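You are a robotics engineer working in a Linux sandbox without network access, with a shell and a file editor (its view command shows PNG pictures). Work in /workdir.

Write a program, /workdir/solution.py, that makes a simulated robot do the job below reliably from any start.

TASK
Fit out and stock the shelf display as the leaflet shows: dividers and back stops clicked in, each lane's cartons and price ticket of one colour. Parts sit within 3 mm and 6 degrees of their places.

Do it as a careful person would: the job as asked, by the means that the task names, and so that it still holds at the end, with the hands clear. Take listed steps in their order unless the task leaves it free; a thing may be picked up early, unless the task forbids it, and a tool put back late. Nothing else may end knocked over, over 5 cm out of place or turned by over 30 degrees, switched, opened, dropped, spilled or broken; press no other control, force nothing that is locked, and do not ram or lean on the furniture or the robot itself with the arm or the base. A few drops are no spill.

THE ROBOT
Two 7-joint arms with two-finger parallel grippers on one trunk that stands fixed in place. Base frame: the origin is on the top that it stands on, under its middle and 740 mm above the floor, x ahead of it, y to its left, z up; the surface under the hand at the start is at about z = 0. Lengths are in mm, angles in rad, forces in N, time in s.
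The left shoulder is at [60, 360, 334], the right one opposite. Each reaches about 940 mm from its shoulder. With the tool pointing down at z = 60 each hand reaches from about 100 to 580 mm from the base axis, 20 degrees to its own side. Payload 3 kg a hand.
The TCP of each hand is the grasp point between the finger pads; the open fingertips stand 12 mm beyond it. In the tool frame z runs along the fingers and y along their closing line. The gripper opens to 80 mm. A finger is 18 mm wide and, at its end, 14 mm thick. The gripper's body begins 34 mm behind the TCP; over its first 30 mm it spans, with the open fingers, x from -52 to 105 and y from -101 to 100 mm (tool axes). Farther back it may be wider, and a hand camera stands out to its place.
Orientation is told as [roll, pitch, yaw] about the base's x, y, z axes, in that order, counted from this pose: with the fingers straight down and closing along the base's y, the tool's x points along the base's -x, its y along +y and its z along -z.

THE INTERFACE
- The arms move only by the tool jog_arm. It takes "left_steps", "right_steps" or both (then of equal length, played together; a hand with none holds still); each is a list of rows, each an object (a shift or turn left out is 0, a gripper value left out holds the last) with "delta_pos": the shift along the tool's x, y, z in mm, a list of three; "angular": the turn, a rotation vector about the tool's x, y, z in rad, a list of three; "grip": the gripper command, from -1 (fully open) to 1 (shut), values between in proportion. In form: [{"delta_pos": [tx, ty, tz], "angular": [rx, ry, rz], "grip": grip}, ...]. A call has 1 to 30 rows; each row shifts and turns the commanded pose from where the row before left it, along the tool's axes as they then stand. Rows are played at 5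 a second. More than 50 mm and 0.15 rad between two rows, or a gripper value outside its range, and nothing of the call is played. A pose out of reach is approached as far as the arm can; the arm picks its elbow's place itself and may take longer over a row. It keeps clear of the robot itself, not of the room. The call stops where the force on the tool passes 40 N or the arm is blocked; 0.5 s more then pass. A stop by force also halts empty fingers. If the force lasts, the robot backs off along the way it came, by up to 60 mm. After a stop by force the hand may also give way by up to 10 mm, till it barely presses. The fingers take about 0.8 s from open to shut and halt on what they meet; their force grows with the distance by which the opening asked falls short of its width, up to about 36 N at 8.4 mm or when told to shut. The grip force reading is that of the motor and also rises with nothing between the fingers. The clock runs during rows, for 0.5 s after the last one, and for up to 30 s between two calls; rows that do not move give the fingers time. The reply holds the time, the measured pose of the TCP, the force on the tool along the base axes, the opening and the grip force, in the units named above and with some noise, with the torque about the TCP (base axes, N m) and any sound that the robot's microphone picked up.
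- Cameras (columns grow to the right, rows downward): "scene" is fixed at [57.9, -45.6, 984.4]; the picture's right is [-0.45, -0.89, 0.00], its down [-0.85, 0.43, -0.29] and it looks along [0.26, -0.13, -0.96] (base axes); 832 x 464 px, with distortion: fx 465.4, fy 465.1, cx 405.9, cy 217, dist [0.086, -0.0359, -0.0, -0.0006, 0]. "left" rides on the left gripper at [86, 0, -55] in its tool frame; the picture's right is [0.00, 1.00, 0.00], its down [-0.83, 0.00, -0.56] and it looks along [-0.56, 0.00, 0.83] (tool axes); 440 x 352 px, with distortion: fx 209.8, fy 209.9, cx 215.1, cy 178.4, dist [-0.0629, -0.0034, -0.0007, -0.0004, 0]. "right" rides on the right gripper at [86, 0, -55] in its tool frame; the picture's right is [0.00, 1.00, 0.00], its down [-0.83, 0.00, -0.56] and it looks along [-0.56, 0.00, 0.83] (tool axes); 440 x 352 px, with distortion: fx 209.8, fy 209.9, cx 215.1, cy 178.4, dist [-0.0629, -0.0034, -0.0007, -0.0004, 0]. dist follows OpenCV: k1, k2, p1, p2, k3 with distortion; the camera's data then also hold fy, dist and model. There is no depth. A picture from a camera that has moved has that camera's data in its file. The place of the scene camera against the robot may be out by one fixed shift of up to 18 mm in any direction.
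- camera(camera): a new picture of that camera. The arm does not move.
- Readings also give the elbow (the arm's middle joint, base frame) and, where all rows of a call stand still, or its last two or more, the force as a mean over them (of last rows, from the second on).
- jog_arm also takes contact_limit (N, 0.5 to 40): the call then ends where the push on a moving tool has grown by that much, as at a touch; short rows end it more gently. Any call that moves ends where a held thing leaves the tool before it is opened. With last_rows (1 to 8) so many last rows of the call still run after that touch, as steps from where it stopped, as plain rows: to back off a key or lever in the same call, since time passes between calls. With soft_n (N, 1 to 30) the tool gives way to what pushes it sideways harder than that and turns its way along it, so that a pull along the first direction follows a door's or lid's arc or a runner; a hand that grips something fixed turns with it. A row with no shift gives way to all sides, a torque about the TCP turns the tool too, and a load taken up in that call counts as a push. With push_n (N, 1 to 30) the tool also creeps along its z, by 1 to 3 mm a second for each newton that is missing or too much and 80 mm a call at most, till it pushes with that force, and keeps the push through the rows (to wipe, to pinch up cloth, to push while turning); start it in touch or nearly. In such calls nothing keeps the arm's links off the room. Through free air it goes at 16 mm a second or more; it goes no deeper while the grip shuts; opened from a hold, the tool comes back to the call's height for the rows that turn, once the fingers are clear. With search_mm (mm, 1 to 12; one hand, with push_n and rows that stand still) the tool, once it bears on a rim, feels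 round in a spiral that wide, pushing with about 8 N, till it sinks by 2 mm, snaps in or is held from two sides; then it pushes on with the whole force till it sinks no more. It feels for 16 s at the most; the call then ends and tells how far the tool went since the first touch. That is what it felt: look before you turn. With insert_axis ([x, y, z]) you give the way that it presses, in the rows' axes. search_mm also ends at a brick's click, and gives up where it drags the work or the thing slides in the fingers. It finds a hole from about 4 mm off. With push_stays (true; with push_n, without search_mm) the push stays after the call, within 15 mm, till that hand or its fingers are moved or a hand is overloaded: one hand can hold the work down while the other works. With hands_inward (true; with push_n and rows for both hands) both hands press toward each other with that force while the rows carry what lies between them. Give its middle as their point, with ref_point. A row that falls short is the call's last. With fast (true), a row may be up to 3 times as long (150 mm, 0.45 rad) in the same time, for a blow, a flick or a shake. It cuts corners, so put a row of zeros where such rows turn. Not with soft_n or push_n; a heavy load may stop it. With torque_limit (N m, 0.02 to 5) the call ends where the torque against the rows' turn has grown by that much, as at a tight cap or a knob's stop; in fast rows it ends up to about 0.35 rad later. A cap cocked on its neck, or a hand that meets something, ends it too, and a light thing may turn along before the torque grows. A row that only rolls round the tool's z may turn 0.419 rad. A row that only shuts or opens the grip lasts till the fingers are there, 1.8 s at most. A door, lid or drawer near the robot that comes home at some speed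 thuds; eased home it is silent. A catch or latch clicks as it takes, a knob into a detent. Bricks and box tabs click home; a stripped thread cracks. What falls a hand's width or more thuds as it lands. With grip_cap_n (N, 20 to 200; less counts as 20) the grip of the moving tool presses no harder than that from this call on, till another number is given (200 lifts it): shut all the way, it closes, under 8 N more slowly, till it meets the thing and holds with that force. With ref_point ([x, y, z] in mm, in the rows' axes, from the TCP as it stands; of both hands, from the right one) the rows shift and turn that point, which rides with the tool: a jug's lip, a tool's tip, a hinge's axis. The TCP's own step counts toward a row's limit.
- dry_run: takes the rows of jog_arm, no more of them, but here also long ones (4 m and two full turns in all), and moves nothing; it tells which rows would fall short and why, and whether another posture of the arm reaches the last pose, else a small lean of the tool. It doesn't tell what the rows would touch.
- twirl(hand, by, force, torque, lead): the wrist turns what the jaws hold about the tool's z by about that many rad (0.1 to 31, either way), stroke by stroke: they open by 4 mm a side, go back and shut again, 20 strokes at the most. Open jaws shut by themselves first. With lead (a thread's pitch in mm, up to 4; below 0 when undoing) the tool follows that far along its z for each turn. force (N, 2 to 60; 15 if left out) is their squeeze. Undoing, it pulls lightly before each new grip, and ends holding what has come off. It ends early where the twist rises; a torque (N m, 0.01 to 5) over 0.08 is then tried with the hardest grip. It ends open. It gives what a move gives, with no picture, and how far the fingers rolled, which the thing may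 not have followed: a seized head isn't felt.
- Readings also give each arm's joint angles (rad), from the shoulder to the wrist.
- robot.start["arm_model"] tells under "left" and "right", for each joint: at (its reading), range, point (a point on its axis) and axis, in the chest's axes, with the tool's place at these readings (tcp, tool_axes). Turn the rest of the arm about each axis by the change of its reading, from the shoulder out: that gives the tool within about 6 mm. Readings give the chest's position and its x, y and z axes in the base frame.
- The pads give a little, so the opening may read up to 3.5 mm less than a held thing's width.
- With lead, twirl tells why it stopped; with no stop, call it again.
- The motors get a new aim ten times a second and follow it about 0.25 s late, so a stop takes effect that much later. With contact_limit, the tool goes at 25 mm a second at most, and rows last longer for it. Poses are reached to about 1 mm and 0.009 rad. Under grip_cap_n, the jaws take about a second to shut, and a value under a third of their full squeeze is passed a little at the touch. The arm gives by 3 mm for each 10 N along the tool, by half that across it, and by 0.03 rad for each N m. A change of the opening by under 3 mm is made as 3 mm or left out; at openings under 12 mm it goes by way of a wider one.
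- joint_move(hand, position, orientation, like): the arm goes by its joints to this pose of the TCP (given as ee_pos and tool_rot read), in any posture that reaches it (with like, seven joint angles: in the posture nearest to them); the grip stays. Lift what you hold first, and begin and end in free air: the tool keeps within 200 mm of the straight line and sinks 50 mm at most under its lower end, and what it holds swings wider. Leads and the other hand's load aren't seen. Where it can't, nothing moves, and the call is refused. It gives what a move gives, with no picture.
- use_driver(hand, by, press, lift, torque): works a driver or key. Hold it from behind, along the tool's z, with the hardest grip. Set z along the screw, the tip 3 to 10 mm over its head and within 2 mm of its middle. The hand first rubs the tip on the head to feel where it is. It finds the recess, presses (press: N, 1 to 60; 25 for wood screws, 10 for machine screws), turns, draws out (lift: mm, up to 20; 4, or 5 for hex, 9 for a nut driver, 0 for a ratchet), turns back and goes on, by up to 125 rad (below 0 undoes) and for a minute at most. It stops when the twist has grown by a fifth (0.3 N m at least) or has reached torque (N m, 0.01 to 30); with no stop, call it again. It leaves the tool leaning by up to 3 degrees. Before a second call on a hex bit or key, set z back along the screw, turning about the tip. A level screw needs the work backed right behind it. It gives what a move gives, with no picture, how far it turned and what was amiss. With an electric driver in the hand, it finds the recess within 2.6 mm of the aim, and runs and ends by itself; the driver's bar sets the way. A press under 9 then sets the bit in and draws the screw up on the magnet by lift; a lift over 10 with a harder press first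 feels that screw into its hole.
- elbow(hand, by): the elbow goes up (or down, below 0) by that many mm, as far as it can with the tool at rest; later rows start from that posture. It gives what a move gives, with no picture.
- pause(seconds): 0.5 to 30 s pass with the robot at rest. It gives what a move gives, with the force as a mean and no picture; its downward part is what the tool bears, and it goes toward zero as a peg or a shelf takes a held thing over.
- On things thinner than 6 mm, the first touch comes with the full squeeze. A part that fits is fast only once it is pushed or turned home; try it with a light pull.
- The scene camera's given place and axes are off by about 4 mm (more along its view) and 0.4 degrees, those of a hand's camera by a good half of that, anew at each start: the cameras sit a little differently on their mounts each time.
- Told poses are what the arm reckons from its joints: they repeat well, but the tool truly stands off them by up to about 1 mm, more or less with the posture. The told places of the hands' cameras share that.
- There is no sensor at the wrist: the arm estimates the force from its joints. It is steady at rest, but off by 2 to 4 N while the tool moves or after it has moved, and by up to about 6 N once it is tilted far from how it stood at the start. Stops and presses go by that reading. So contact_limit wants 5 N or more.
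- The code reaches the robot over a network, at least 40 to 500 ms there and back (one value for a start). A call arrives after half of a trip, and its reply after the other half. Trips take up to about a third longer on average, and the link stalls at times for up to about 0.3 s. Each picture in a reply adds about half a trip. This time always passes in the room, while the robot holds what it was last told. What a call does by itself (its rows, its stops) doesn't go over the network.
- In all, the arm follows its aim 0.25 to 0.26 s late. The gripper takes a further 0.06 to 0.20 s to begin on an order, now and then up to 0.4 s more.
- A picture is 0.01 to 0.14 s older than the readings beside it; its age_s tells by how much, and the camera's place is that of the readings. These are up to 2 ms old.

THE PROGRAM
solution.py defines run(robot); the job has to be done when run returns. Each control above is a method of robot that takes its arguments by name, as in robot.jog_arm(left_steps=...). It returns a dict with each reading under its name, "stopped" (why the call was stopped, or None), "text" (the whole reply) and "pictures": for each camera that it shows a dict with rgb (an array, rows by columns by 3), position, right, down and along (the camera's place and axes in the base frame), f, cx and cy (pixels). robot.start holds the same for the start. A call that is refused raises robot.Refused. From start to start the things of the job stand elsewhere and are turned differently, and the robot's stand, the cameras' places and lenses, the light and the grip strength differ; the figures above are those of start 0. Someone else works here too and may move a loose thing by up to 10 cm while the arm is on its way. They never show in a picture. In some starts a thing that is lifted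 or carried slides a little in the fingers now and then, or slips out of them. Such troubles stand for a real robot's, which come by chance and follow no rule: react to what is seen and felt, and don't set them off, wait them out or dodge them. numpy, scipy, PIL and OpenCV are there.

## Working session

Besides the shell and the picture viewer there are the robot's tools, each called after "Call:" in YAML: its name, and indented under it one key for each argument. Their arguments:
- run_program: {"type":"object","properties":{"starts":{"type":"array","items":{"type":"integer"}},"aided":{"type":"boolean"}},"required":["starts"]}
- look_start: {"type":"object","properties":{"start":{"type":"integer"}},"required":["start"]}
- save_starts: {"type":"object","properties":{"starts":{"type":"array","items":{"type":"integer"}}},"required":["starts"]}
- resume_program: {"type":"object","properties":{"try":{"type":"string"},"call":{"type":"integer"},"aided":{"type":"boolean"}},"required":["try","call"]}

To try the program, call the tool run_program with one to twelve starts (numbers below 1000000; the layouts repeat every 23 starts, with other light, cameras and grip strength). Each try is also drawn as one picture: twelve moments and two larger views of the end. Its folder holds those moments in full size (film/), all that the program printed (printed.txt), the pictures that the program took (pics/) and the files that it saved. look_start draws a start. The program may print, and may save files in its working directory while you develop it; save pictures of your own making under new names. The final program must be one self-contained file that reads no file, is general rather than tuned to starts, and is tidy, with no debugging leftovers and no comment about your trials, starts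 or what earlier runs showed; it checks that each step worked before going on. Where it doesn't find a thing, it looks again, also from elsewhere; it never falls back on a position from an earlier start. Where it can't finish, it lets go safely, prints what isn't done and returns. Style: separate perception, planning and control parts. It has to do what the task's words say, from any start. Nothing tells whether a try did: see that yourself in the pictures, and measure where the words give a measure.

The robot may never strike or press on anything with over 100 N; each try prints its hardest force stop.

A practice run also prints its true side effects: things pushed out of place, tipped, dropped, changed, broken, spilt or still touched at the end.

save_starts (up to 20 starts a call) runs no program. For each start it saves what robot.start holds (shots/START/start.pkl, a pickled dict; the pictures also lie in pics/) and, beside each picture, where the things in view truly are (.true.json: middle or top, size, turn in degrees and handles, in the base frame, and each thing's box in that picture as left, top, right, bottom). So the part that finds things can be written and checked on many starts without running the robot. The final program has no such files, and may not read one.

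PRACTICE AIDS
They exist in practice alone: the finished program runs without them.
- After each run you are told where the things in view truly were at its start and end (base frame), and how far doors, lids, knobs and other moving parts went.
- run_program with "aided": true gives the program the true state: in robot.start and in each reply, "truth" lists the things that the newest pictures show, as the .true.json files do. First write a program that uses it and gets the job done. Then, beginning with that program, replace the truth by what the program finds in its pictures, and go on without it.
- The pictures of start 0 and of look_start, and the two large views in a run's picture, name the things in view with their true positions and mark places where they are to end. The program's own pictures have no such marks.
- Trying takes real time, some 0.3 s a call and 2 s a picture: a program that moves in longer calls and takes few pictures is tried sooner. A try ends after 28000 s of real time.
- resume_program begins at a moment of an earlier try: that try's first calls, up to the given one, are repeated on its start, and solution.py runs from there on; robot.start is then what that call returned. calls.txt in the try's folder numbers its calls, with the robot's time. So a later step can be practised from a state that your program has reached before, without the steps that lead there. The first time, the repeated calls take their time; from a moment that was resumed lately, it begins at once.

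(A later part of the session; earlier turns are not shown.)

```bash
cd /workdir; grep -n "def is_upright" -A3 src/*.py; grep -n "def press" -A14 src/h_rig.py; W=150 dev/tx.sh 43 55 545 600 | grep -v "  base\|rack\|tray" | cut -c1-150 | head -30; cat src/g_routes.py
```

```text
src/a_geometry.py:87:def is_upright(a):
src/a_geometry.py-88-    return a[2, 2] > 0.9
src/a_geometry.py-89-
src/a_geometry.py-90-
88:    def press(self, hand, force, *tools, rest=10, **feeling):
89-        """Pushes straight down, on the spot or along a way; tells whether feeling round has found a hole."""
90-        down = (-self.aim[hand][2, :3]).tolist()
91-        self.jog(hand, *tools, step=3, rest=rest, push_n=force, insert_axis=down, **feeling)
92-        return "held from two sides" in (self.reply["stopped"] or "")
93-
94-    def corrected(self, hand, tool):
95-        """What to aim at to reach a tool pose, given by how much the arm now lags behind its aim."""
96-        aim, here = self.aim[hand], self.tool(hand)
97-        return pose(tool[:3, 3] + aim[:3, 3] - here[:3, 3], aim[:3, :3] @ here[:3, :3].T @ tool[:3, :3])
98-
99-    def set_fingers(self, hand, opening, **limits):
100-        command = float(np.clip(1 - 2 * opening / FULL_OPENING, -1, 1))
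101-        self.reply = self._call("jog_arm", **{hand + "_steps": [{"grip": command}]}, **limits)
102-
 547 1105.5 shut 2.4 26.5 [-6.6 -1 4.1] 
 554 1120.7 held [-0 -0 0 -0 0 0.] [0.66, 0.37, 0.21, 0.66] | true [-0.2 -1.4 -1.] dyaw -0 tilt 2/0
 556 1128.7 held [0 0.2 0 -0 0.1 0.] [0.83, 0.61, 0.46, 0.83] | true [-0.3 -1.6 -1.1] dyaw -1 tilt 2/0
 559 1132.0 ins [-0.3 -0.1 9.8] [-1.1 1.5 2.] 
 560 1134.4 ins [-0.6 0.1 -0.2] [-2.1 0.1 2.7] row 8 (right hand): touch 
 564 1137.7 review fence [190.8 -675.8] [0.9 0.1 0 0 0 -0.3] m0.85 n64 t0.0 v1 | true [-0.5 -2 0.] dyaw 0 tilt 0/0
 566 1143.2 CARRY fence [190.8 -675.8 8 104.1 0.] -> [298.9 -310.1 7 -85.1 0.] seat cost 8.3
 take right c0.9 w44 o58.0 tip[0 0 30.] lean15 n2 h140 q[-0.9 -0.4 -0.2 2.8 -0.4 0.9 -1.]
 leave right c5.6 w44 o47.2 tip[0 0 30.] lean15 n3 h140 q[-0.7 -0.3 0.8 2.6 -2.7 -0.5 -0.4]
 569 1151.3 locate5 fence [190.8 -675.8] [-1.2 -0.3 0 0 0 -0.2] m0.74 n85 t0.0 v1 | true [-1.4 -0.1 0.] dyaw 0 tilt 0/0
 569 1151.3 locate5 fence [190.8 -675.8] [-1.2 -0.3 0 0 0 -0.2] m0.74 n85 t0.0 v1 | true [-1.4 -0.1 0.] dyaw 0 tilt 0/0
 571 1158.5 locate3 fence [191.4 -676.9] [0.7 -1 0 0 0 -0.1] m0.64 n84 t0.0 v1 | true [-2.2 -1 0.] dyaw 0 tilt 0/0
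 571 1158.5 locate3 fence [191.4 -676.9] [0.5 -0.8 0 0 0 -0.1] m0.63 n168 t0.0 v2 | true [-2.1 -0.8 0.] dyaw 0 tilt 0/0
 575 1164.0 shut 43.2 26.6 [-0.7 1 1.5] 
 579 1173.2 PRINT refused 579 joint_move it found no way there; nothing moved [-0.7 -0.3 0.8 2.6 -2.7 -0.5 -0.4]
 582 1176.7 held [0.6 -0.3 0.9 -0.1 0 0.1] [0.69, 0.63, 0.28, 0.66] | true [-0.2 -0.3 -1.6] dyaw 0 tilt 4/0
 582 1176.7 base [-0 -2 -0.1 0 0 0.1] m0.62 n1823
 585 1186.6 held [0.2 -0 0.2 -0 0.5 -0.] [0.73, 0.5, 0.4, 0.71] | true [-0.9 -0.2 -1.9] dyaw 0 tilt 4/1
 585 1186.6 base [-1.3 0.9 0.5 0 0 0.1] m0.58 n742
 588 1190.6 ins [-0.2 -0.1 11.4] [-1.4 0.6 2.3] 
 589 1191.7 ins [-0 -0.1 10.9] [-3.8 2.1 0.9] row 2 (right hand): touch 
 590 1196.9 ins [-1.7 -2.3 0.4] [-2.7 1.8 2.9] {'push_n': 8, 'search_mm': 3} row 10 (right hand): it sank and bears again, or is held from two sides; 
 591 1198.0 ins [-0.7 -2.1 0.5] [-2.9 0 3.4] 
 595 1201.7 review fence* [297.7 -309.] [-0.4 -4 0.4 -1.3 1.7 -0.8] m0.79 n95 t0.0 v1 | true [-0.2 -0.5 -0.4] dyaw 1 tilt 5/2
 597 1207.7 LOOK AGAIN [361 -303 0.] []


# =============================================================================
# PLANNING: from where a part is to its place, by way of regrasps if need be
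# =============================================================================

USUAL_COST = 1.3  # of an access
REGRASP_COST = 4.0
MISHAP_COST = 2.0
UNSTEADY_COST = 7.0  # of standing a thin part on its edge
STAND_OFF = 70.0  # how far a hand stands back from the other before and after a handover


@dataclass
class Handover:
    """Where a part is passed on in the air, with the postures of the giving hand and of the one that stands off."""
    where: np.ndarray
    giver: np.ndarray
    taker: np.ndarray
    cost: float


@dataclass
class Carry:
    """A part's way from one station to another: in one grasp, from hand to hand, or as the handle of a sliding board."""
    cost: float
    source: Station
    take: Access
    target: Station
    leave: Access
    handover: Handover = None
    slide: list = None


@dataclass
class Hold:
    """A part in a hand: its pose in the tool's frame, the grasp in which it was taken, and where it is to go."""
    part: Part
    hand: str
    pose: np.ndarray
    grasp: Grasp
    target: Station
    tries: int = 0
    misses: int = 0

    def has_slid(self):
        return apart(inverse(self.pose), self.grasp.tool)[0] > 3.0

    def boxes(self):
        return self.part.kind.boxes.at(self.pose)

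    def true_grasp(self):
        return replace(self.grasp, tool=inverse(self.pose))


def cheapest(trials, limit=np.inf):
    """Each trial yields rising costs and at last its plan; the cheapest goes on, and those far on are favoured."""
    queue = [(0.0, 0, k, trial) for k, trial in enumerate(trials)]
    while queue:
        _, stage, k, trial = heapq.heappop(queue)
        found = next(trial, np.inf)
        if not isinstance(found, float):
            return found
        if found < limit:
            heapq.heappush(queue, (found - 0.25 * stage, stage + 1, k, trial))
    return None


def accesses(cost, ends):
    """A trial of the accesses (station, hand, grasp, taking), quick checks first; returns the cost and the accesses."""
    costs, found = [USUAL_COST] * len(ends), []
    yield cost + sum(costs)
    for k, (station, hand, grasp, taking) in enumerate(ends):
        costs[k] = float(station.least_cost(hand, grasp, taking))
        yield cost + sum(costs)
    for k, (station, hand, grasp, _) in enumerate(ends):
        found.append(station.access(hand, grasp))
        costs[k] = float(found[-1].cost) if found[-1] else np.inf
        yield cost + sum(costs)
    return cost + sum(costs), found


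def mishap_cost(part, hand, grasp):
    """What has gone wrong with a part counts against that hand, and most against grasps like the one that it used."""
    return float(sum(MISHAP_COST * count * (0.3 + 0.7 * (apart(grasp.tool, used.tool)[1] < 0.3))
                     for (side, used), count in part.mishaps.items() if side == hand and count))


def direct_trial(source, target, hand, grasp, backward):
    order = -1 if backward else 1
    ends = [(source, hand, grasp, True), (target, hand, grasp, False)]
    cost = grasp.cost + target.cost + mishap_cost(source.part, hand, grasp)
    cost, found = yield from accesses(cost, ends[::order])
    take, leave = found[::order]
    yield Carry(cost, source, take, target, leave)


def backed(tool, distance):
    return tool @ pose(-distance * Z)


@functools.cache
def handover_room(given, taken):
    """The least gap between two hands that pass a part on in these grasps."""
    giver, taker = (hand_boxes(grasp.width + 14) for grasp in (given, taken))
    return min(min(giver.at(given.tool).gap(taker.at(backed(taken.tool, back))),
                   giver.at(backed(given.tool, back)).gap(taker.at(taken.tool))) for back in (0, 15, 35, STAND_OFF))


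def find_handover(place, kind, hand, given, taken):
    """A handover from `hand` to the other, low over the bench, with both tools slanting down toward the part."""
    obstacles = place.room(TALLEST_PART)
    ahead, toward = given.tool[:3, 2], taken.tool[:3, 2]
    across = unit(ahead - toward) * (1 if hand == "right" else -1)
    up = -unit(ahead + toward)
    level = np.array([np.cross(across, up), across, up])
    hands = Boxes.joined(hand_boxes(grasp.width + 14).at(grasp.tool) for grasp in (given, taken)) + kind.boxes
    found = []
    for (x, y), yaw, tilt in itertools.product(((400, 0), (400, -120), (330, -50)), (0, 0.5, -0.5), (0, 0.4, -0.4)):
        where = pose((x, y, 0), rot_z(yaw) @ rot_y(tilt) @ level)
        where = shifted(where, (TALLEST_PART + HEADROOM + 10 - hands.at(where).corners()[..., 2].min()) * Z)
        giving, taking = where @ given.tool, where @ taken.tool
        if hands.at(where).gap(obstacles) < 25:
            continue
        givers, first = Space(hand, obstacles, PARKED).rated_postures([backed(giving, STAND_OFF), giving], margin=15)
        if len(givers):
            takers, second = Space(other_hand(hand), obstacles, givers[0]).rated_postures(
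                spaced([taking, backed(taking, STAND_OFF)], 35), near_work=True, margin=15)
            if len(takers):
                found.append(Handover(where, givers[0], takers[0], first[0] + second[0]))
                if found[-1].cost < 2:
                    break
    return min(found, key=lambda handover: handover.cost, default=None)


def passed_trial(place, source, target, hand, given, taken):
    ends = [(source, hand, given, True), (target, other_hand(hand), taken, False)]
    cost = REGRASP_COST + given.cost + taken.cost + target.cost + mishap_cost(source.part, hand, given)
    cost, (take, leave) = yield from accesses(cost + 1.0, ends)
    handover = handover_room(given, taken) > 6 and find_handover(place, source.part.kind, hand, given, taken)
    if handover:
        yield cost + handover.cost / 2 - 1.0
        yield Carry(cost + handover.cost / 2 - 1.0, source, take, target, leave, handover)


def best_carry(place, source, targets, limit=np.inf, backward=False, more=()):
    """The cheapest carry to any of the targets. A part that lies may go from hand to hand, which sets it upright."""
    grasps = [grasp for grasp in (*GRASPS[source.part.kind], *more) if (source.where @ grasp.tool)[2, 2] < -0.45]
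    trials = [direct_trial(source, target, hand, grasp, backward) for target in targets for grasp in grasps
              for hand in HANDS]
    if not is_upright(source.where):
        upright = [grasp for grasp in GRASPS[source.part.kind] if grasp.firm and grasp.cost < 1.2]
        trials += [passed_trial(place, source, target, hand, given, taken) for target in targets for given in grasps
                   for taken in upright if is_upright(target.where) and given.tool[:3, 2] @ taken.tool[:3, 2] < 0.3
                   for hand in HANDS]
    return cheapest(trials, limit)


def best_access(station, taking, limit=np.inf, more=()):
    def trial(hand, grasp):
        _, (access,) = yield from accesses(grasp.cost, [(station, hand, grasp, taking)])
        yield access

    return cheapest((trial(hand, grasp) for grasp in (*GRASPS[station.part.kind], *more) for hand in HANDS), limit)


def is_vacant(place, part, where):
    """Whether no other loose part stands where this one would."""
    others = Boxes.joined(other.boxes() for other in place.parts if other is not part and not other.seat)
    return part.kind.boxes.at(where).gap(others) > 0


def seat_stations(place, part, seat):
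    return [Station(place, part, place.base @ seat.pose @ like, 0.3 * k, seat, part.kind.rim)
            for k, like in enumerate(part.kind.likenesses) if is_vacant(place, part, place.base @ seat.pose)]


def bench_spots(place, part, count, away=()):
    """Free spots on the bench with the most room round them, preferring those that both hands reach."""
    spots = grid_of(np.arange(160, place.ahead - 110, 15.0), np.arange(place.right + 120, place.left(), 15.0), [8.0])
    around = place.room()[1:] + place.things([part], fine=False) + FOOT_ROOM
    room = around.distance(spots).min(-1) - part.kind.size[:2].max() / 2
    reach = np.array([np.linalg.norm((spots - SHOULDER[hand])[:, :2], axis=1) for hand in HANDS])
    awkward = (np.maximum(reach - 680, 0) + np.maximum(290 - reach, 0)).clip(0, 150).sum(0)
    merit = np.where(room > 20, np.minimum(room, 70) - 0.3 * awkward, -np.inf)
    for point in away:
        merit[np.linalg.norm((spots - point)[:, :2], axis=1) < 170] = -np.inf
    found = []
    while len(found) < count and merit.max(initial=-np.inf) > -np.inf:
        found.append(spots[merit.argmax(), :2])
        merit[np.linalg.norm(spots[:, :2] - found[-1], axis=1) < 100] = -np.inf
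    return found


def bench_stations(place, part, rest, count, away=(), cost=0.0):
    """Spots on the bench for a part that is tilted as in the pose `rest`."""
    rest = shifted(rest, -np.append(apply(rest, part.kind.middle)[:2], part.kind.boxes.at(rest).corners()[..., 2].min()))
    return [Station(place, part, flat_pose(*spot, yaw) @ rest, cost) for spot in bench_spots(place, part, count, away)
            for yaw in np.arange(0, 2 * np.pi / (len(part.kind.likenesses) if is_upright(rest) else 1), np.pi / 4)]


def clip_stations(place, part):
    """The holders' free clips that a part fits into."""
    poses = [where @ stand @ like for board, where in place.boards.items() for held, stand in board.stands
             if held.size[:2].min() == part.kind.size[:2].min() for like in part.kind.likenesses]
    return [Station(place, part, where, 1.0, rim=CLIP_HEIGHT) for where in poses if is_vacant(place, part, where)]


def resting_stations(place, part):
    """Where a part can wait between two carries."""
    kind = part.kind
    lying = [] if is_upright(part.pose) else bench_stations(place, part, kind.rest_of(part.pose), 4)
    if kind in (CARTON, STOP):
        return lying + bench_stations(place, part, np.eye(4), 4)
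    slots = [Station(place, part, place.base @ seat.pose @ like, rim=TICKET.rim) for seat in place.open_seats(SEATS)
             if kind in (FENCE, TICKET) and seat.kind is TICKET for like in kind.likenesses]
    on_edge = [] if kind is HEADER else bench_stations(place, part, np.eye(4), 2, cost=UNSTEADY_COST)
    on_edge += [Station(place, part, place.boards[RACK] @ flat_pose(x, 0, yaw, BOARD), UNSTEADY_COST + 2)
                for x in (-55, 55) for yaw in np.arange(4) * np.pi / 4 if kind in (FENCE, TICKET)]
    return lying + [station for station in clip_stations(place, part) + slots + on_edge
                    if is_vacant(place, part, station.where)
                    and (part not in place.parts or misplacement(kind, station.where, part.pose)[0] > 10)]


def waypoints(place, part, targets, limit=np.inf):
    """Ever more resting stations from which a part gets on to the targets: in one carry, then in two."""
    waiting, ends = resting_stations(place, part), list(targets)
    for _ in range(2):
        onward = [(rest, best_carry(place, rest, ends, limit - rest.cost - REGRASP_COST - 2, backward=True))
                  for rest in waiting]
        waiting = [rest for rest, carry in onward if not carry]
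        for rest, carry in onward:
            if carry:
                rest.cost += REGRASP_COST + carry.cost
                ends.append(rest)
        yield ends[len(targets):]


def route(place, part, seat, limit=np.inf):
    """The first carry of a part's cheapest way to its seat, with the cost of the whole way; None if there is none."""
    source, targets = Station(place, part, part.pose), seat_stations(place, part, seat)
    best = best_carry(place, source, targets, limit)
    limit = best.cost if best else limit
    more = [] if best or is_upright(part.pose) else source.rough_grasps()
    if limit > REGRASP_COST + 5 and best_access(source, True, more=more) and any(best_access(end, False) for end in targets):
        for rests in waypoints(place, part, targets, limit):
            best = best_carry(place, source, rests, limit) or more and best_carry(place, source, rests, limit, more=more) or best
            if best:
                break
    return best
```

```bash
cd /workdir; cat > /tmp/e.py <<'E'
exec(open('dev/sub.py').read())
sub('e_zwatch.py',
'''        far = [one for one in far if one.beats(near, lead) and self.place.could_rest(part, one.pose)]
''','''        far = [one for one in far if one.beats(near, lead) and self.place.could_rest(part, one.pose)]
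        if part.seat and kind in (FENCE, TICKET) and len(views) > 1:
            caught = [self.locate(part, views, 2.5, turned=caught_on_end(kind, side)) for side in (-1, 1)]
            far += [one for one in caught if one.beats(near, 0.04)]
''',
'''        if still.seen < ENOUGH_EDGES:
            return held
''','''        if still.seen < ENOUGH_EDGES or others.blocks(view.eye, apply(where, part.kind.skin[0])).mean() > 0.5:
            return held
''',
'''def due_match(part):
''','''def caught_on_end(kind, side):
    """How a flat part stands in its slot when one of its corners has stayed on the slot's end wall."""
    tilt = np.arcsin(kind.rim / (kind.size[0] - 3))
    return pose((side * (2 + kind.size[2] * tilt / 2), 0, kind.size[0] * np.sin(tilt) / 2), rot_y(-side * tilt))


def due_match(part):
''',
'''    if part.is_loose():
        return 0.45
''','''    if part.is_loose() or part.kind is TICKET:
        return 0.45
''')
sub('f_motion.py','def cameras_round(point, distance, heading):','def cameras_round(point, distance, heading, tilts):',
'(0, 0.35, -0.35, 0.7, -0.7), (0.55, 0.35, 0.8)):','(0, 0.35, -0.35, 0.7, -0.7), tilts):')
sub('i_arms.py','def look_round(self, point, distance, headings):','def look_round(self, point, distance, headings, tilts=(0.55, 0.35, 0.8)):',
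'cameras_round(point, distance, heading))','cameras_round(point, distance, heading, tilts))')
sub('l_job.py','self.attempt(self.look_again, place.base[:3, 3], 0.0)','self.attempt(self.inspect)',
'''    def look_again(self, point, turn):
        """Looks at a spot from three sides, and over the whole bench if a part is missing there."""
        views = self.arms.look_round(point, 290, yaw_of(self.place.base) + turn + SIDES)
''','''    def inspect(self):
        """Looks the display over; its fences and tickets show their faces only from low down at its front."""
        base = self.place.base
        front = self.arms.look_round(apply(base, TICKET_ROW * Y), 260, [yaw_of(base) + QUARTER], (0.85, 0.7, 0.55))
        self.look_again(base[:3, 3], 0.0, *front)

    def look_again(self, point, turn, *views):
        """Looks at a spot from three sides, and over the whole bench if a part is missing there."""
        views = [*views, *self.arms.look_round(point, 290, yaw_of(self.place.base) + turn + SIDES)]
''')
sub('g_tasks.py',
'''        return Boxes.joined(body.at(shifted(where, Z)) for where in spaced([part.pose, end], 10)).gap(around)
''','''        """A part that is propped on something low slides up over it."""
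        return Boxes.joined(body.at(shifted(where, (1 + np.clip(slope @ (where - part.pose)[:2, 3], 0, 10)) * Z))
                            for where in spaced([part.pose, end], 10)).gap(around)
''',
'''    room = min(room_on_the_way(part.kind.boxes, part.pose), 3.0) - 2.0
''','''    face = part.pose[:3, np.abs(part.pose[2, :3]).argmax()]
    slope = -face[:2] / face[2]
    room = min(room_on_the_way(part.kind.boxes, part.pose), 3.0) - 2.0
''')
E
python3 /tmp/e.py; cat > /tmp/a.py <<'E'
exec(open('dev/load.py').read())
R=Run((44,60))
for c in (311,373):
    W=R.place(c+0) if c>311 else placeof(R.st[311])
    p=[p for p in W.parts if p.kind is FENCE and not is_upright(p.pose)][0]
    t=time.time(); k=rescue(W,W.open_seats(STEPS[2])); print(time.time()-t)
    if k: print(k.cost,k.take.hand,k.take.grasp.width,D(inverse(W.base)@k.source.where)[:3],D(inverse(W.base)@k.target.where)[:3],(inverse(W.base)@k.take.tools[-1]).round(2))
E
python3 /tmp/a.py; cat dev/res.sh dev/resume.py; grep -n "PALM =" -A4 src/*.py
```

```text
2.6385092735290527
3.2692068974406103 left 0 [-66.22 -30.46   8.8 ] [ -47.4  -118.47    8.8 ] [[  0.17   0.98   0.05 -65.06]
 [  0.94  -0.18   0.29 -43.22]
 [  0.3    0.    -0.96  29.9 ]
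 [  0.     0.     0.     1.  ]]
2.2797510623931885
3.9091478209133976 left 0 [-66.22 -30.46   8.8 ] [ -47.34 -118.45    8.8 ] [[ -0.17  -0.98   0.05 -65.06]
 [ -0.94   0.18   0.29 -43.22]
 [ -0.3   -0.    -0.96  29.9 ]
 [  0.     0.     0.     1.  ]]
#!/bin/bash
# res.sh RUN START CALL COUNT -> build that resumes the job from a traced state
cd /workdir; python3 - "$@" <<'P'
import sys,pickle
r,s,c,n=map(int,sys.argv[1:5]); S=pickle.load(open(f'runs/{r:03d}_start{s}/states.pkl','rb')); pickle.dump(dict(state=S[c],count=n),open('/tmp/sv.pkl','wb'))
P
python3 dev/embed.py /tmp/sv.pkl > /tmp/sv.py; dev/build.sh /tmp/sv.py dev/resume.py

def run(robot):
    job=Job(robot); restore(job,SAVED['state']); n=[0]; f=job.handler.perform
    def perform(c):
        n[0]+=1
        if n[0]>SAVED['count']: raise _Cap()
        f(c)
    job.handler.perform=perform; job.assemble()
src/b_robot.py:43:PALM = Boxes.spanning((-23, 23, -103, 103, -50, -34), (-31, 31, -103, 103, -112, -50), (-53, -30, -19, 19, -81, -43),
src/b_robot.py-44-                      (74, 108, -14, 14, -81, -48), (28, 80, -8, 8, -100, -68), (-48, 48, -92, 92, -160, -112))
src/b_robot.py-45-
src/b_robot.py-46-
src/b_robot.py-47-# A finger's lengths from its tip on: half its width, its near and far side from the pad's face, and its span along z.
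```

```bash
cd /workdir; cat > /tmp/e.py <<'E'
exec(open('dev/sub.py').read())
sub('k_handler.py',
'''            if is_in and (feeling and not has_clicked() or not clicks):  # feeling round leaves a part leaning
''','''            if is_in and feeling and hold.part.kind is FENCE:
                self._draw_off_end(hand, goal, station.where[:3, 0])
            if is_in and (feeling and not has_clicked() or not clicks):  # feeling round leaves a part leaning
''',
'''        return is_in and (height() < 2.5 or hold.misses > 0) if rim else height() < 3.5
''','''        return is_in and (height() < 2.5 or hold.part.kind is not HEADER) if rim else height() < 3.5
''',
'''    def _clicks_when_eased(self, hand):
''','''    def _draw_off_end(self, hand, goal, along):
        """A part that bears on an end wall of its slot tips, and takes the hand the way in which it has to go on."""
        drift = (self.rig.tool(hand) - goal)[:3, 3] @ along
        if abs(drift) > 2.0:
            self.rig.jog(hand, shifted(self.rig.tool(hand), 4.0 * np.sign(drift) * along), step=1, contact_limit=0.75 * TOUCH)
            self.rig.press(hand, TOUCH)

    def _clicks_when_eased(self, hand):
''')
E
python3 /tmp/e.py; grep -n "misses" src/*.py; dev/res.sh 44 60 373 3
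```

```text
src/e_zwatch.py:122:        """Spots near a point where a picture misses a free-standing part, or shows one where none is known."""
src/g_routes.py:44:    misses: int = 0
src/g_tasks.py:42:    may_try = hold.tries < 4 and not (part.kind is HEADER and hold.misses)  # a miss turns it unseen in the fingers
src/k_handler.py:89:            hold.misses += 1
src/k_handler.py:253:        hold.pose = self.watch.locate_held(hold.part, hold.pose, view, 0.08 if hold.misses or hold.part.kind is TICKET else 0.18)
built
```

```bash
cd /workdir; cat > /tmp/e.py <<'E'
exec(open('dev/sub.py').read())
sub('k_handler.py','(height() < 2.5 or hold.part.kind is not HEADER)','(height() < 2.5 or hold.misses > 0 or hold.part.kind is not HEADER)')
E
python3 /tmp/e.py; dev/res.sh 44 60 373 3
```

```text
built
```

Call:
resume_program:
  try: "044_start60"
  call: 373
  aided: true

```text
start 60: the program ran to its end; ended at 914 s after 84 calls; force stops 0; side effects: none; picture: runs/046_start60/film.png
truly, at the start (base frame, mm): display base middle [248.0, -21.0, 14.0], turned 10.0 degrees; front fence middle [269.0, -220.0, 27.0], turned -91.0 degrees; price ticket middle [219.0, -294.0, 23.0], turned -91.0 degrees; descaler carton middle [388.0, -491.0, 40.0], turned 118.0 degrees; descaler carton middle [506.0, -308.0, 40.0], turned -78.0 degrees; front fence middle [267.0, -295.0, 27.0], turned -91.0 degrees; price ticket middle [217.0, -369.0, 23.0], turned -91.0 degrees; drain cleaner carton middle [417.0, 58.0, 40.0], turned -76.0 degrees; drain cleaner carton middle [522.0, -395.0, 40.0], turned -56.0 degrees; front fence middle [265.0, -370.0, 27.0], turned -91.0 degrees; price ticket middle [221.0, -219.0, 23.0], turned -91.0 degrees; cistern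 block carton middle [411.0, -278.0, 40.0], turned -118.0 degrees; cistern block carton middle [490.0, -219.0, 40.0], turned -84.0 degrees; display header middle [407.0, 286.0, 71.0], turned -74.0 degrees; lane divider middle [239.0, 310.0, 33.0], turned -74.0 degrees; lane divider middle [252.0, 266.0, 33.0], turned -74.0 degrees
truly, at the end (base frame, mm): display base middle [276.0, -50.0, 14.0], turned 10.0 degrees; front fence middle [414.0, -187.0, 2.0], turned 52.0 degrees; price ticket middle [223.0, -306.0, 23.0], turned -91.0 degrees; descaler carton middle [388.0, -491.0, 40.0], turned 118.0 degrees; descaler carton middle [506.0, -308.0, 40.0], turned -78.0 degrees; front fence middle [353.0, -102.0, 26.0], turned 10.0 degrees; price ticket middle [221.0, -381.0, 23.0], turned -91.0 degrees; drain cleaner carton middle [417.0, 58.0, 40.0], turned -76.0 degrees; drain cleaner carton middle [522.0, -395.0, 40.0], turned -56.0 degrees; front fence middle [288.0, -113.0, 26.0], turned -170.0 degrees; price ticket middle [225.0, -231.0, 23.0], turned -91.0 degrees; cistern block carton middle [411.0, -278.0, 40.0], turned -118.0 degrees; cistern block carton middle [490.0, -219.0, 40.0], turned -84.0 degrees; display header middle [407.0, 286.0, 71.0], turned -74.0 degrees; lane divider middle [374.0, -33.0, 32.0], turned 10.0 degrees; lane divider middle [309.0, -44.0, 32.0], turned 11.0 degrees
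CAPPED
real 260 cpu 110 sim 914 calls 84 setbacks 0 open 0 mem 190
```

```bash
cd /workdir; W=170 dev/tx.sh 46 60 0 90 | cut -c1-175
```

```text
 3 698.5 CARRY fence [217 -92.6 8.8 -169 73.] -> [251.4 -175.7 8.8 -169 73.] rest cost 3.9
 take left c1.2 w0 o5.0 tip[-2 -7 12.] lean17 n2 h140 q[0.7 0.2 0.6 2.2 -0.2 1.1 -3.3]
 leave left c1.0 w0 o10.0 tip[-2 -7 12.] lean17 n2 h140 q[0.5 0.6 0.8 1.8 -0.5 1.3 -3.1]
 5 708.5 locate5 fence [217 -92.6] [0.6 -0.2 -0.6 0 -0.5 0.2] m0.76 n88 t0.0 v1 | true [0.1 -0.1 0.7] dyaw -1 tilt 71/73
 5 708.5 locate5 fence [217 -92.6] [0.6 -0.2 -0.6 0 -0.5 0.2] m0.76 n88 t0.0 v1 | true [0.1 -0.1 0.7] dyaw -1 tilt 71/73
 6 710.2 shut 0.0 26.5 [1.7 0.1 -1.3] 
 29 764.4 UPDATE 3 [253 -193 14.]
 29 764.4 base [-0.3 0.2 -0.1 0 0 0.2] m0.64 n4265
 29 764.4 rack [0 0 0 0 0 0.] m0.88 n37
 29 764.4 tray [-0.5 4.4 -0.7 0 0 0.2] m0.38 n924
 29 764.4 review green ticket [225 -218.3] [-0.1 -0.2 0 0 0 -0.3] m0.35 n345 t0.7 v3 | true [0.2 -12.9 0.] dyaw 0 tilt 0/0
 29 764.4 review blue ticket [223.3 -293.3] [0.1 0.3 0 0 0 -0.4] m0.36 n325 t0.5 v3 | true [-0.6 -12.6 0.] dyaw 1 tilt 0/0
 29 764.4 review orange ticket [221.8 -368.5] [0 0 0 0 0 -0.1] m0.37 n273 t0.4 v3 | true [-0.8 -12.5 0.] dyaw 0 tilt 0/0
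 29 764.4 review fence [253.6 -175.1] [2.8 0.8 2.5 -0.1 8.7 -2.7] m0.10 n277 t0.0 v3 | true [-25.3 71.4 4.7] dyaw 7 tilt 90/73
 29 764.4 CHANGED green ticket [224.8 -231.4 8 88.4 0.] | true [0.2 0.4 0.] dyaw 1 tilt 0/0
 29 764.4 CHANGED blue ticket [223.4 -306.6 8 88.5 0.] | true [-0.4 0.6 0.] dyaw 0 tilt 0/0
 29 764.4 CHANGED orange ticket [221.7 -381.7 8 88.9 0.] | true [-0.7 0.7 0.] dyaw 0 tilt 0/0
 29 764.4 CHANGED fence [223.4 -106.1 18.3 11 90.9] | true [0 -0.2 1.] dyaw -1 tilt 90/91
 29 764.4 CARRY fence [223.4 -106.1 18.3 11 90.9] -> [211.9 -133.8 18.3 11 90.9] rest cost 4.2
 take left c1.3 w0 o14.0 tip[-0 2 19.] lean0 n2 h140 q[-0.2 0.8 1.5 2.3 -0.9 1 -3.4]
 leave left c1.7 w0 o7.0 tip[-0 2 19.] lean0 n2 h140 q[0 0.5 1.3 2.2 -0.7 0.9 -3.5]
 37 807.8 locate5 fence [223.4 -106.1] [-0.1 -0 -0.4 0 -0.1 0.] m0.95 n104 t0.0 v1 | true [0.2 -0.6 1.] dyaw -1 tilt 90/91
 37 807.8 locate5 fence [223.4 -106.1] [-0.1 -0 -0.4 0 -0.1 0.] m0.95 n104 t0.0 v1 | true [0.2 -0.6 1.] dyaw -1 tilt 90/91
 38 809.6 shut 0.0 23.5 [0 -0.3 -1.1] 
 59 854.4 UPDATE 3 [217 -151 18.]
 59 854.4 base [0.4 0.6 -0.7 0 0 -0.1] m0.70 n4229
 59 854.4 rack [-0.4 -0.3 -0.2 0 0 -0.] m0.77 n76
 59 854.4 tray [-0.3 -0.5 -0.7 0 0 -0.1] m0.69 n715
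 59 854.4 review fence [213.1 -132.1] [5.8 -4.3 33.8 -1.3 177 7.4] m0.91 n301 t0.0 v3 | true [-0.5 -0.6 1.8] dyaw 0 tilt 97/84
 59 854.4 CHANGED fence [225 -164.1 13.4 -172.1 84.4] | true [-0.5 -0.6 1.8] dyaw 0 tilt 97/84
 59 854.4 CARRY fence [225 -164.1 13.4 -172.1 84.4] -> [399.9 -175.6 1.7 52.9 84.4] rest cost 2.5
 take left c1.2 w44 o47.2 tip[0 -1 10.] lean6 n2 h140 q[0.8 0.3 0.5 2.2 -0.2 0.9 -3.2]
 leave left c0.6 w44 o58.0 tip[0 -1 10.] lean6 n2 h140 q[0.8 0.4 0.3 1.9 -0.2 0.7 0.5]
 62 870.2 locate5 fence [225 -164.1] [0.6 0 -0.2 -0 -0.1 -0.] m0.91 n83 t0.0 v1 | true [0 -0.4 1.8] dyaw 0 tilt 97/84
 62 870.2 locate5 fence [225 -164.1] [0.6 0 -0.2 -0 -0.1 -0.] m0.91 n83 t0.0 v1 | true [0 -0.4 1.8] dyaw 0 tilt 97/84
 64 877.2 locate3 fence [224.5 -164.3] [0.1 -0.1 0.6 0 0.1 0.] m0.67 n83 t0.0 v1 | true [0.2 -0.9 1.8] dyaw 0 tilt 97/84
 64 877.2 locate3 fence [224.5 -164.3] [0.1 -0 0.3 0 0.2 0.] m0.75 n166 t0.0 v2 | true [0.2 -0.7 1.8] dyaw 0 tilt 97/84
 67 881.0 shut 42.9 34.1 [3.6 0.2 1.9] 
 74 894.7 held [0 0.2 0.1 -0 -0.1 0.] [0.59, 0.27, 0.44, 0.6] | true [-0.5 -0.1 1.1] dyaw -1 tilt 95/85
 77 903.4 held [0.1 0.1 -0.1 -0.1 -0.1 0.] [0.72, 0.32, 0.24, 0.72] | true [-1.4 0.1 0.7] dyaw -1 tilt 95/85
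 78 904.8 ins [-0 4.6 1.] [0.4 0.7 -0.7] 
 79 905.6 ins [0.4 1.2 0.3] [-1.6 -0.3 -1.6] 
 80 906.9 ins [0.3 -1.1 0.2] [-0.4 -0.2 0.4] row 3 (left hand): touch 
 82 907.9 review fence [399.9 -175.6] [0.4 -0.5 -1.2 5.2 -0.4 -0.4] m0.78 n83 t0.0 v1 | true [-0.3 -0.9 0.8] dyaw -1 tilt 90/90
```

```bash
cd /workdir; grep -n "def find_holder" -A16 src/e_finding.py; grep -n "def find_base" -A22 src/e_finding.py; grep -h "^ *[0-9]* *[0-9.]*   \(tray\|rack\|base\) " -B0 runs/04[234]*/trace.txt | head -0; python3 - <<'E'
import glob,re,numpy as np,collections
M=collections.defaultdict(list)
for f in glob.glob('/workdir/runs/04[234]*/trace.txt'):
    L=open(f).read().split('\n')
    for i,l in enumerate(L):
        if 'UPDATE' in l:
            for x in L[i+1:i+4]:
                m=re.search(r' (base|rack|tray) \[.*m([\d.]+) n(\d+)',x)
                if m and int(m[3])>=60: M[m[1]].append((float(m[2]),int(m[3]),f.split('/')[-2],x.split()[0]))
for k,v in M.items(): print(k,len(v),sorted(v)[:8])
E
```

```text
279:def find_holder(model, guesses, views):
280-    fits = [fit(*model, guess, views, (6, 6, 0.06)) for guess in guesses]
281-    best = max(fits, key=lambda found: found.match, default=None)
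282-    return best.pose if best and best.match > 0.3 else None
283-
284-
285-def ticket_colours(views, poses, others):
286-    """The colours of the tickets at these poses; there is one of each."""
287-    face = grid_of(np.linspace(-22, 22, 12), [-1.5, 1.5], np.linspace(12, 30, 7))
288-    shares = []
289-    for where in poses:
290-        points = apply(where, face)
291-        seen = [view.shows(points, others + TICKET.boxes.at(where)) for view in views]
292-        shares.append({colour: sum((view.share_at(colour, points) * some).sum() for view, some in zip(views, seen))
293-                       for colour in LANE_COLOURS})
294-    return max(itertools.permutations(LANE_COLOURS),
295-               key=lambda order: sum(np.sqrt(share[colour]) for share, colour in zip(shares, order)))
91:def find_base(views):
92-    plate = BASE_BOXES[:1]
93-    rough = best_places(views, plate, plate.grown(14), np.arange(36) * np.pi / 36, PLATE, 2)
94-    views = sorted(views, key=lambda view: -view.shows(apply(rough[0], BASE_EDGES.point)).sum())[:5]
95-    fits = [fit(BASE_EDGES[::4], BASE_BOXES, guess @ turn, views, (8, 8, 0.06))
96-            for guess in rough for turn in (np.eye(4), HALF_TURN)]
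97-    best = max(fits, key=lambda found: found.match)
98-    return best.pose if best.match > 0.25 else None
99-
100-
101-def find_leaflet(views):
102-    """The leaflet's pose, and the lanes' colours from left to right as its view from above shows them."""
103-    rough = best_places(views, Boxes.spanning((-210, 210, 0, 24, -1, 1)), Boxes.spanning((-240, 240, -20, 24, -1, 1)),
104-                        np.linspace(-0.4, 0.4, 21) - np.pi / 2, 0.0, 3)
105-    left, right, low, high = LEAFLET_PLAN
106-    lanes = np.array([grid_of(np.linspace(-5, 5, 4) + (left + right) / 2 + 0.35 * PITCH * lane,
107-                              low + np.linspace(0.25, 0.55, 6) * (high - low), [0.0]) for lane in (-1, 0, 1)])
108-    for guess in rough:
109-        where = fit(LEAFLET_EDGES, Boxes(), guess, views, (14, 14, 0.04)).pose
110-        points = apply(where @ LEAFLET_SHEET, lanes)
111-        seen = np.array([view.shows(points) for view in views])
112-        shares = {colour: (np.array([view.share_at(colour, points) for view in views]) * seen).sum((0, 2))
113-                  / np.maximum(seen.sum((0, 2)), 1) for colour in LANE_COLOURS}
base 241 [(0.51, 3848, '044_start67', '743'), (0.51, 3852, '044_start67', '855'), (0.53, 3184, '043_start53', '1058'), (0.53, 3198, '044_start75', '915'), (0.54, 3218, '044_start67', '904'), (0.54, 3238, '044_start64', '878'), (0.54, 3294, '043_start56', '758'), (0.54, 3797, '043_start53', '1016')]
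rack 203 [(0.35, 490, '042_start127', '937'), (0.53, 3184, '043_start53', '1058'), (0.53, 3198, '044_start75', '915'), (0.54, 3218, '044_start67', '904'), (0.54, 3238, '044_start64', '878'), (0.54, 3294, '043_start56', '758'), (0.55, 3202, '044_start75', '960'), (0.55, 3229, '044_start63', '969')]
tray 228 [(0.35, 490, '042_start127', '937'), (0.42, 571, '042_start42', '594'), (0.45, 525, '044_start70', '577'), (0.46, 487, '043_start69', '402'), (0.46, 529, '044_start70', '458'), (0.46, 565, '044_start67', '622'), (0.46, 592, '044_start67', '506'), (0.46, 601, '044_start67', '743')]
```

```bash
cd /workdir; cat > /tmp/e.py <<'E'
exec(open('dev/sub.py').read())
sub('e_zwatch.py','        if found.match < 0.3:\n','        if found.match < (0.4 if len(views) > 1 else 0.3):\n')
E
python3 /tmp/e.py; cat > dev/resume.py <<'E'

def run(robot):
    job=Job(robot); restore(job,SAVED['state']); n=[0]; f=job.handler.perform
    def perform(c):
        n[0]+=1
        if n[0]>abs(SAVED['count']): raise _Cap()
        f(c)
    job.handler.perform=perform
    if SAVED['count']<0: job.inspect()
    job.assemble()
E
dev/res.sh 44 63 491 -3
```

```text
built
```

Call:
resume_program:
  try: "044_start63"
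  call: 491
  aided: true

```text
start 63: the program ran to its end; ended at 1359 s after 118 calls; force stops 0; side effects: none; picture: runs/047_start63/film.png
truly, at the start (base frame, mm): display base middle [295.0, -324.0, 14.0], turned -12.0 degrees; front fence middle [209.0, -514.0, 27.0], turned -106.0 degrees; price ticket middle [141.0, -572.0, 23.0], turned -106.0 degrees; descaler carton middle [617.0, -747.0, 40.0], turned -150.0 degrees; descaler carton middle [561.0, -581.0, 40.0], turned -61.0 degrees; front fence middle [188.0, -586.0, 27.0], turned -106.0 degrees; price ticket middle [121.0, -644.0, 23.0], turned -106.0 degrees; drain cleaner carton middle [364.0, -525.0, 40.0], turned -68.0 degrees; drain cleaner carton middle [444.0, -729.0, 40.0], turned -21.0 degrees; front fence middle [167.0, -658.0, 27.0], turned -106.0 degrees; price ticket middle [162.0, -500.0, 23.0], turned -106.0 degrees; cistern block carton middle [370.0, -665.0, 40.0], turned -61.0 degrees; cistern block carton middle [425.0, -577.0, 40.0], turned -95.0 degrees; display header middle [464.0, -56.0, 71.0], turned -86.0 degrees; lane divider middle [305.0, 3.0, 33.0], turned -86.0 degrees; lane divider middle [308.0, -43.0, 33.0], turned -86.0 degrees
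truly, at the end (base frame, mm): display base middle [356.0, -298.0, 14.0], turned -7.0 degrees; front fence middle [349.0, -361.0, 26.0], turned -7.0 degrees; price ticket middle [140.0, -572.0, 23.0], turned -106.0 degrees; descaler carton middle [291.0, -294.0, 47.0], turned 173.0 degrees; descaler carton middle [561.0, -581.0, 40.0], turned -61.0 degrees; front fence middle [414.0, -370.0, 26.0], turned -7.0 degrees; price ticket middle [120.0, -644.0, 23.0], turned -106.0 degrees; drain cleaner carton middle [364.0, -525.0, 40.0], turned -68.0 degrees; drain cleaner carton middle [444.0, -729.0, 40.0], turned -21.0 degrees; front fence middle [284.0, -354.0, 26.0], turned -7.0 degrees; price ticket middle [161.0, -500.0, 23.0], turned -106.0 degrees; cistern block carton middle [370.0, -665.0, 40.0], turned -61.0 degrees; cistern block carton middle [425.0, -577.0, 40.0], turned -95.0 degrees; display header middle [464.0, -56.0, 71.0], turned -86.0 degrees; lane divider middle [455.0, -310.0, 32.0], turned -7.0 degrees; lane divider middle [258.0, -286.0, 32.0], turned -7.0 degrees
CAPPED
real 274 cpu 54 sim 1359 calls 118 setbacks 0 open 0 mem 164
```

```bash
cd /workdir; W=170 dev/tx.sh 47 63 0 95 | grep -v "  base\|rack\|tray\| take \| leave \|locate5" | cut -c1-165; cat > /tmp/a.py <<'E'
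exec(open('dev/load.py').read())
S=shots((47,63)); print([s.get('call') for s in S])
save([s['rgb'][::-1,::-1] for s in S if s.get('call')][:4],2)
E
python3 /tmp/a.py
```

```text
 6 1106.3 LOOK AGAIN [357 -297 0.] []
 15 1120.3 UPDATE 4 [357 -297 0.]
 15 1120.3 base [-0.2 -0.7 0.2 0 0 -0.] m0.60 n7038
 15 1120.3 review back stop* [294.9 -256.3] [0.2 -0 0 0 0 -0.9] m0.48 n666 t0.9 v4 
 15 1120.3 review back stop* [425.9 -272.3] [-0.4 0.2 0 0 0 0.1] m0.45 n634 t0.9 v4 
 15 1120.3 review fence* [414 -369.6] [-7.8 0.5 5.4 -0.1 14.1 0.5] m0.63 n345 t0.0 v4 | true [0.1 -0.3 0.2] dyaw -1 tilt 15/14
 15 1120.3 review fence* [348.5 -361.6] [-5.7 0.1 5.4 -0.1 14.1 0.5] m0.65 n341 t0.0 v4 | true [0.6 -0.7 0.2] dyaw -1 tilt 14/14
 15 1120.3 CHANGED fence [406.3 -368.2 12.4 -6.4 14.1] unseated | true [0.1 -0.3 0.2] dyaw -1 tilt 15/14
 15 1120.3 CHANGED fence [342.8 -360.8 12.4 -6.5 14.1] unseated | true [0.6 -0.7 0.2] dyaw -1 tilt 14/14
 15 1120.3 CARRY fence [406.3 -368.2 12.4 -6.4 14.1] -> [414 -369.6 7 -7 0.] seat cost 2.0
 20 1145.4 locate3 fence [406.2 -367.9] [0.7 -0 0.2 -0.1 0 0.3] m0.82 n60 t0.0 v1 | true [-0.6 -0.4 0.2] dyaw 0 tilt 15/14
 20 1145.4 locate3 fence [406.2 -367.9] [0.4 -0 0.1 -0.1 0 0.3] m0.81 n122 t0.0 v2 | true [-0.2 -0.4 0.2] dyaw 0 tilt 15/14
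 24 1151.5 shut 2.6 29.4 [1.3 0.5 0.5] 
 30 1161.1 held [-0.4 0.3 -0.5 0.1 0.1 -0.] [0.55, 0.37, 0.33, 0.54] | true [-0.7 -0.3 -0.3] dyaw -0 tilt 2/1
 30 1161.1 base [0.3 0.5 -0.1 0 0 0.1] m0.64 n1364
 32 1169.6 held [0 0.1 0.1 0.2 0.1 -0.] [0.85, 0.5, 0.48, 0.85] | true [-0.2 -1.5 0.] dyaw -0 tilt 2/0
 32 1169.6 base [-0.1 0.4 0.1 0 0 0.1] m0.53 n595
 35 1173.8 ins [0.1 -0.4 11.7] [1.5 -0.3 1.4] 
 36 1176.2 ins [0.4 0 0.1] [-0.3 1 1.2] row 8 (right hand): touch 
 40 1180.1 review fence* [414.6 -368.5] [-0 -0.6 0 0 0 -0.] m0.82 n56 t0.0 v1 | true [-0.5 -0.9 0.] dyaw -0 tilt 0/0
 42 1186.0 CARRY fence [343.3 -359.9 12.4 -6.2 14.1] -> [349 -360.7 7 -6.8 0.] seat cost 3.3
 47 1196.8 locate3 fence [342.2 -360.7] [0.7 0.1 0.2 -0 0 0.] m0.83 n78 t0.0 v1 | true [0.5 -0.9 0.2] dyaw -1 tilt 14/14
 47 1196.8 locate3 fence [342.2 -360.7] [0.6 0.1 0.1 -0 0 0.] m0.83 n157 t0.0 v2 | true [0.6 -0.8 0.2] dyaw -1 tilt 14/14
 52 1204.2 shut 2.9 29.1 [-0.6 -0.4 1.7] 
 58 1214.1 held [0.4 0.3 0.3 0 -0.1 -0.] [0.6, 0.39, 0.34, 0.6] | true [0.3 -0.7 0.3] dyaw -0 tilt 0/0
 58 1214.1 base [0.1 -0.2 -0.2 0 0 -0.1] m0.63 n1803
 60 1223.0 held [0.2 0 0.1 0 -0.2 0.] [0.82, 0.52, 0.52, 0.82] | true [-0.4 -0.4 0.3] dyaw -0 tilt 0/0
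 60 1223.0 base [-0.2 -0.2 0.1 0 0 -0.] m0.57 n709
 63 1227.3 ins [-0.6 0.5 11.4] [0.4 -0.5 2.4] 
 64 1229.9 ins [-0.1 0.5 0.2] [1.1 -1.8 0.5] row 9 (right hand): touch 
 68 1233.9 review fence* [348.7 -361.1] [-0.6 0.2 0 0 0 -0.] m0.81 n58 t0.0 v1 | true [0.9 -0.2 0.] dyaw -0 tilt 0/0
 73 1245.4 LOOK AGAIN [356 -298 0.] []
 82 1259.5 UPDATE 4 [356 -298 0.]
 82 1259.5 base [-0.2 -0.4 0.2 0 0 -0.1] m0.61 n7058
 82 1259.5 review back stop* [294.8 -256.1] [0.3 -0 0 0 0 -1.4] m0.49 n666 t0.9 v4 
 82 1259.5 review back stop* [425.8 -272.2] [-0.4 0 0 0 0 0.7] m0.45 n636 t1.0 v4 
 82 1259.5 CARRY blue carton [617.1 -746.4 0 29.4 0.] -> [290.4 -292.4 7 -7 0.] seat cost 3.5
 89 1308.5 locate3 blue carton [617.2 -746.5] [0.3 0.2 0 0 0 -0.5] m0.57 n150 t0.8 v1 | true [-0.4 -0.8 0.] dyaw 1 tilt 0/0
 89 1308.5 locate3 blue carton [617.2 -746.5] [0.3 0.1 0 0 0 -0.4] m0.59 n300 t0.9 v2 | true [-0.4 -0.7 0.] dyaw 0 tilt 0/0
 94 1316.0 shut 49.0 19.1 [0.7 -0.2 1.2] 
[3, 3, 6, 8, 12, 15, 18, 20, 30, 32, 40, 45, 47, 58, 60, 68, 73, 75, 79, 82, 87, 89, 102, 104, 116]
```

View /tmp/v.png

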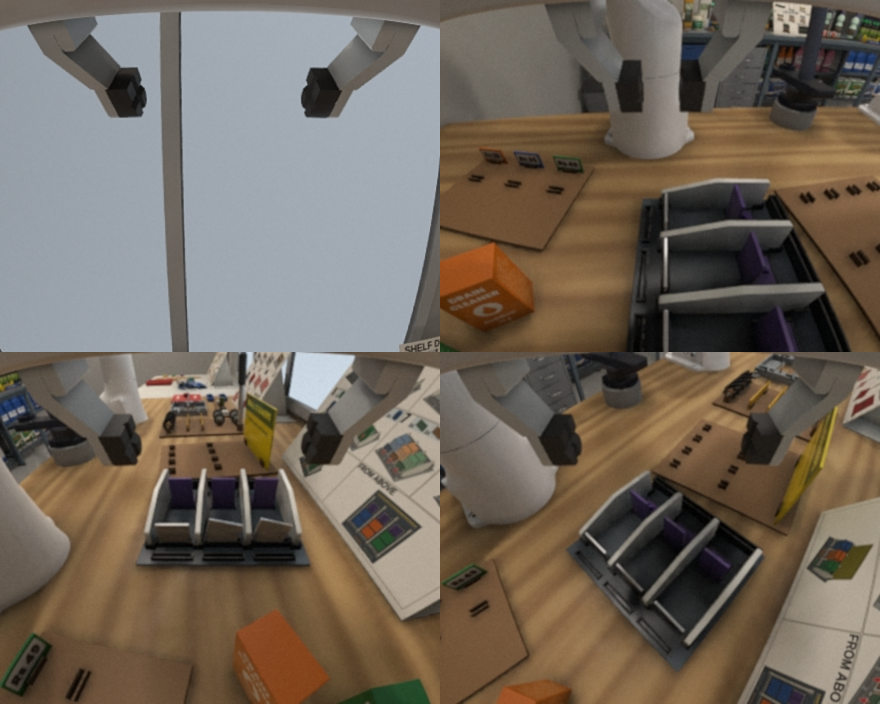

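```bash
cd /workdir; dev/res.sh 44 70 860 -4
```

```text
built
```

Call:
resume_program:
  try: "044_start70"
  call: 860
  aided: true

```text
start 70: the program ran to its end; ended at 2005 s after 136 calls; force stops 0; side effects: none; picture: runs/048_start70/film.png
truly, at the start (base frame, mm): display base middle [350.0, -154.0, 14.0], turned 178.0 degrees; front fence middle [242.0, -364.0, 27.0], turned -102.0 degrees; price ticket middle [180.0, -428.0, 23.0], turned -102.0 degrees; descaler carton middle [466.0, -528.0, 40.0], turned 89.0 degrees; descaler carton middle [469.0, -419.0, 40.0], turned -93.0 degrees; front fence middle [227.0, -438.0, 27.0], turned -102.0 degrees; price ticket middle [165.0, -502.0, 23.0], turned -102.0 degrees; drain cleaner carton middle [384.0, -327.0, 40.0], turned -78.0 degrees; drain cleaner carton middle [401.0, -476.0, 40.0], turned -140.0 degrees; front fence middle [212.0, -511.0, 27.0], turned -102.0 degrees; price ticket middle [194.0, -355.0, 23.0], turned -102.0 degrees; cistern block carton middle [405.0, -402.0, 40.0], turned -90.0 degrees; cistern block carton middle [449.0, -301.0, 40.0], turned -85.0 degrees; display header middle [445.0, 100.0, 71.0], turned -93.0 degrees; lane divider middle [294.0, 178.0, 33.0], turned -93.0 degrees; lane divider middle [291.0, 132.0, 33.0], turned -93.0 degrees
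truly, at the end (base frame, mm): display base middle [350.0, -153.0, 14.0], turned 178.0 degrees; front fence middle [418.0, -91.0, 26.0], turned -1.0 degrees; price ticket middle [419.0, -67.0, 22.0], turned -2.0 degrees; descaler carton middle [416.0, -153.0, 47.0], turned 179.0 degrees; descaler carton middle [417.0, -115.0, 47.0], turned -2.0 degrees; front fence middle [351.0, -89.0, 26.0], turned 179.0 degrees; price ticket middle [350.0, -43.0, 5.0], turned -3.0 degrees; drain cleaner carton middle [352.0, -112.0, 47.0], turned -3.0 degrees; drain cleaner carton middle [351.0, -151.0, 47.0], turned -2.0 degrees; front fence middle [286.0, -87.0, 26.0], turned -2.0 degrees; price ticket middle [430.0, -348.0, 2.0], turned 45.0 degrees; cistern block carton middle [285.0, -112.0, 47.0], turned -2.0 degrees; cistern block carton middle [284.0, -149.0, 47.0], turned -1.0 degrees; display header middle [445.0, 100.0, 71.0], turned -93.0 degrees; lane divider middle [449.0, -156.0, 32.0], turned 178.0 degrees; lane divider middle [383.0, -154.0, 32.0], turned 178.0 degrees
CAPPED
real 559 cpu 314 sim 2005 calls 136 setbacks 2 open 0 mem 200
```

```bash
cd /workdir; W=170 dev/tx.sh 48 70 0 300 | grep "CARRY\|SETBACK\|CHANGED\|UPDATE\|ticket\*\|PRINT" | cut -c1-165
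```

```text
 20 1681.4 UPDATE 4 [350 -153 0.]
 20 1681.4 review green ticket* [286.9 -63.2] [-0.1 0.5 0 0 0 0.2] m0.18 n246 t-0.1 v4 | true [-4 23.6 -17.] dyaw -6 tilt 103/0
 20 1681.4 review orange ticket* [352.9 -65.3] [1.6 8.2 2.3 1.2 1.3 -5.] m0.41 n260 t-0.1 v4 | true [-5 14.5 -19.3] dyaw 4 tilt 76/2
 20 1681.4 CHANGED green ticket [281.4 -54.3 9.6 -8.3 105.9] unseated | true [-0.5 0 -0.5] dyaw 0 tilt 103/106
 20 1681.4 CARRY green ticket [281.4 -54.3 9.6 -8.3 105.9] -> [175 -62 1.5 90 90.] rest cost 18.3
 26 1720.2 SETBACK something has moved
 37 1733.3 UPDATE 3 [344 -34 30.]
 37 1733.3 review orange ticket* [352.6 -64.6] [-0.5 -2.7 0 0 0 -0.2] m0.21 n408 t-0.3 v3 | true [-2 24.3 -17.] dyaw -1 tilt 76/0
 37 1733.3 CHANGED orange ticket [350 -28.4 2.7 -3 44.6] unseated | true [0.7 -4.1 -8.3] dyaw -0 tilt 76/45
 37 1733.3 CARRY orange ticket [350 -28.4 2.7 -3 44.6] -> [556.9 125.1 1.4 -138 44.6] rest cost 4.8
 60 1801.2 SETBACK the fingers missed the orange ticket
 74 1825.5 UPDATE 3 [351 -38 13.]
 74 1825.5 review blue ticket* [418.7 -66.] [0 -0.4 0 0 0 1.3] m0.50 n279 t1.0 v3 | true [0.3 -0.6 0.] dyaw -2 tilt 0/0
 74 1825.5 CHANGED orange ticket [350.8 -27.3 1.8 -2.5 68.3] | true [-0.2 -1.8 -2.3] dyaw -0 tilt 76/68
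 74 1825.5 CARRY green ticket [281.2 -53.4 10 -7.7 104.7] -> [302.5 -32.2 10 -7.7 104.7] rest cost 1.8
 98 1908.1 UPDATE 3 [304 -20 6.]
 98 1908.1 CHANGED green ticket [296.2 -38.6 1.5 -5 90.] | true [0.5 -1.4 0.5] dyaw -0 tilt 90/90
 98 1908.1 CHANGED orange ticket [350.3 -26.9 2.8 -2.5 76.2] | true [0.4 -1.5 -1.4] dyaw -0 tilt 76/76
 98 1908.1 CARRY green ticket [296.2 -38.6 1.5 -5 90.] -> [440.6 -357.6 1.5 45 90.] rest cost 19.2
```

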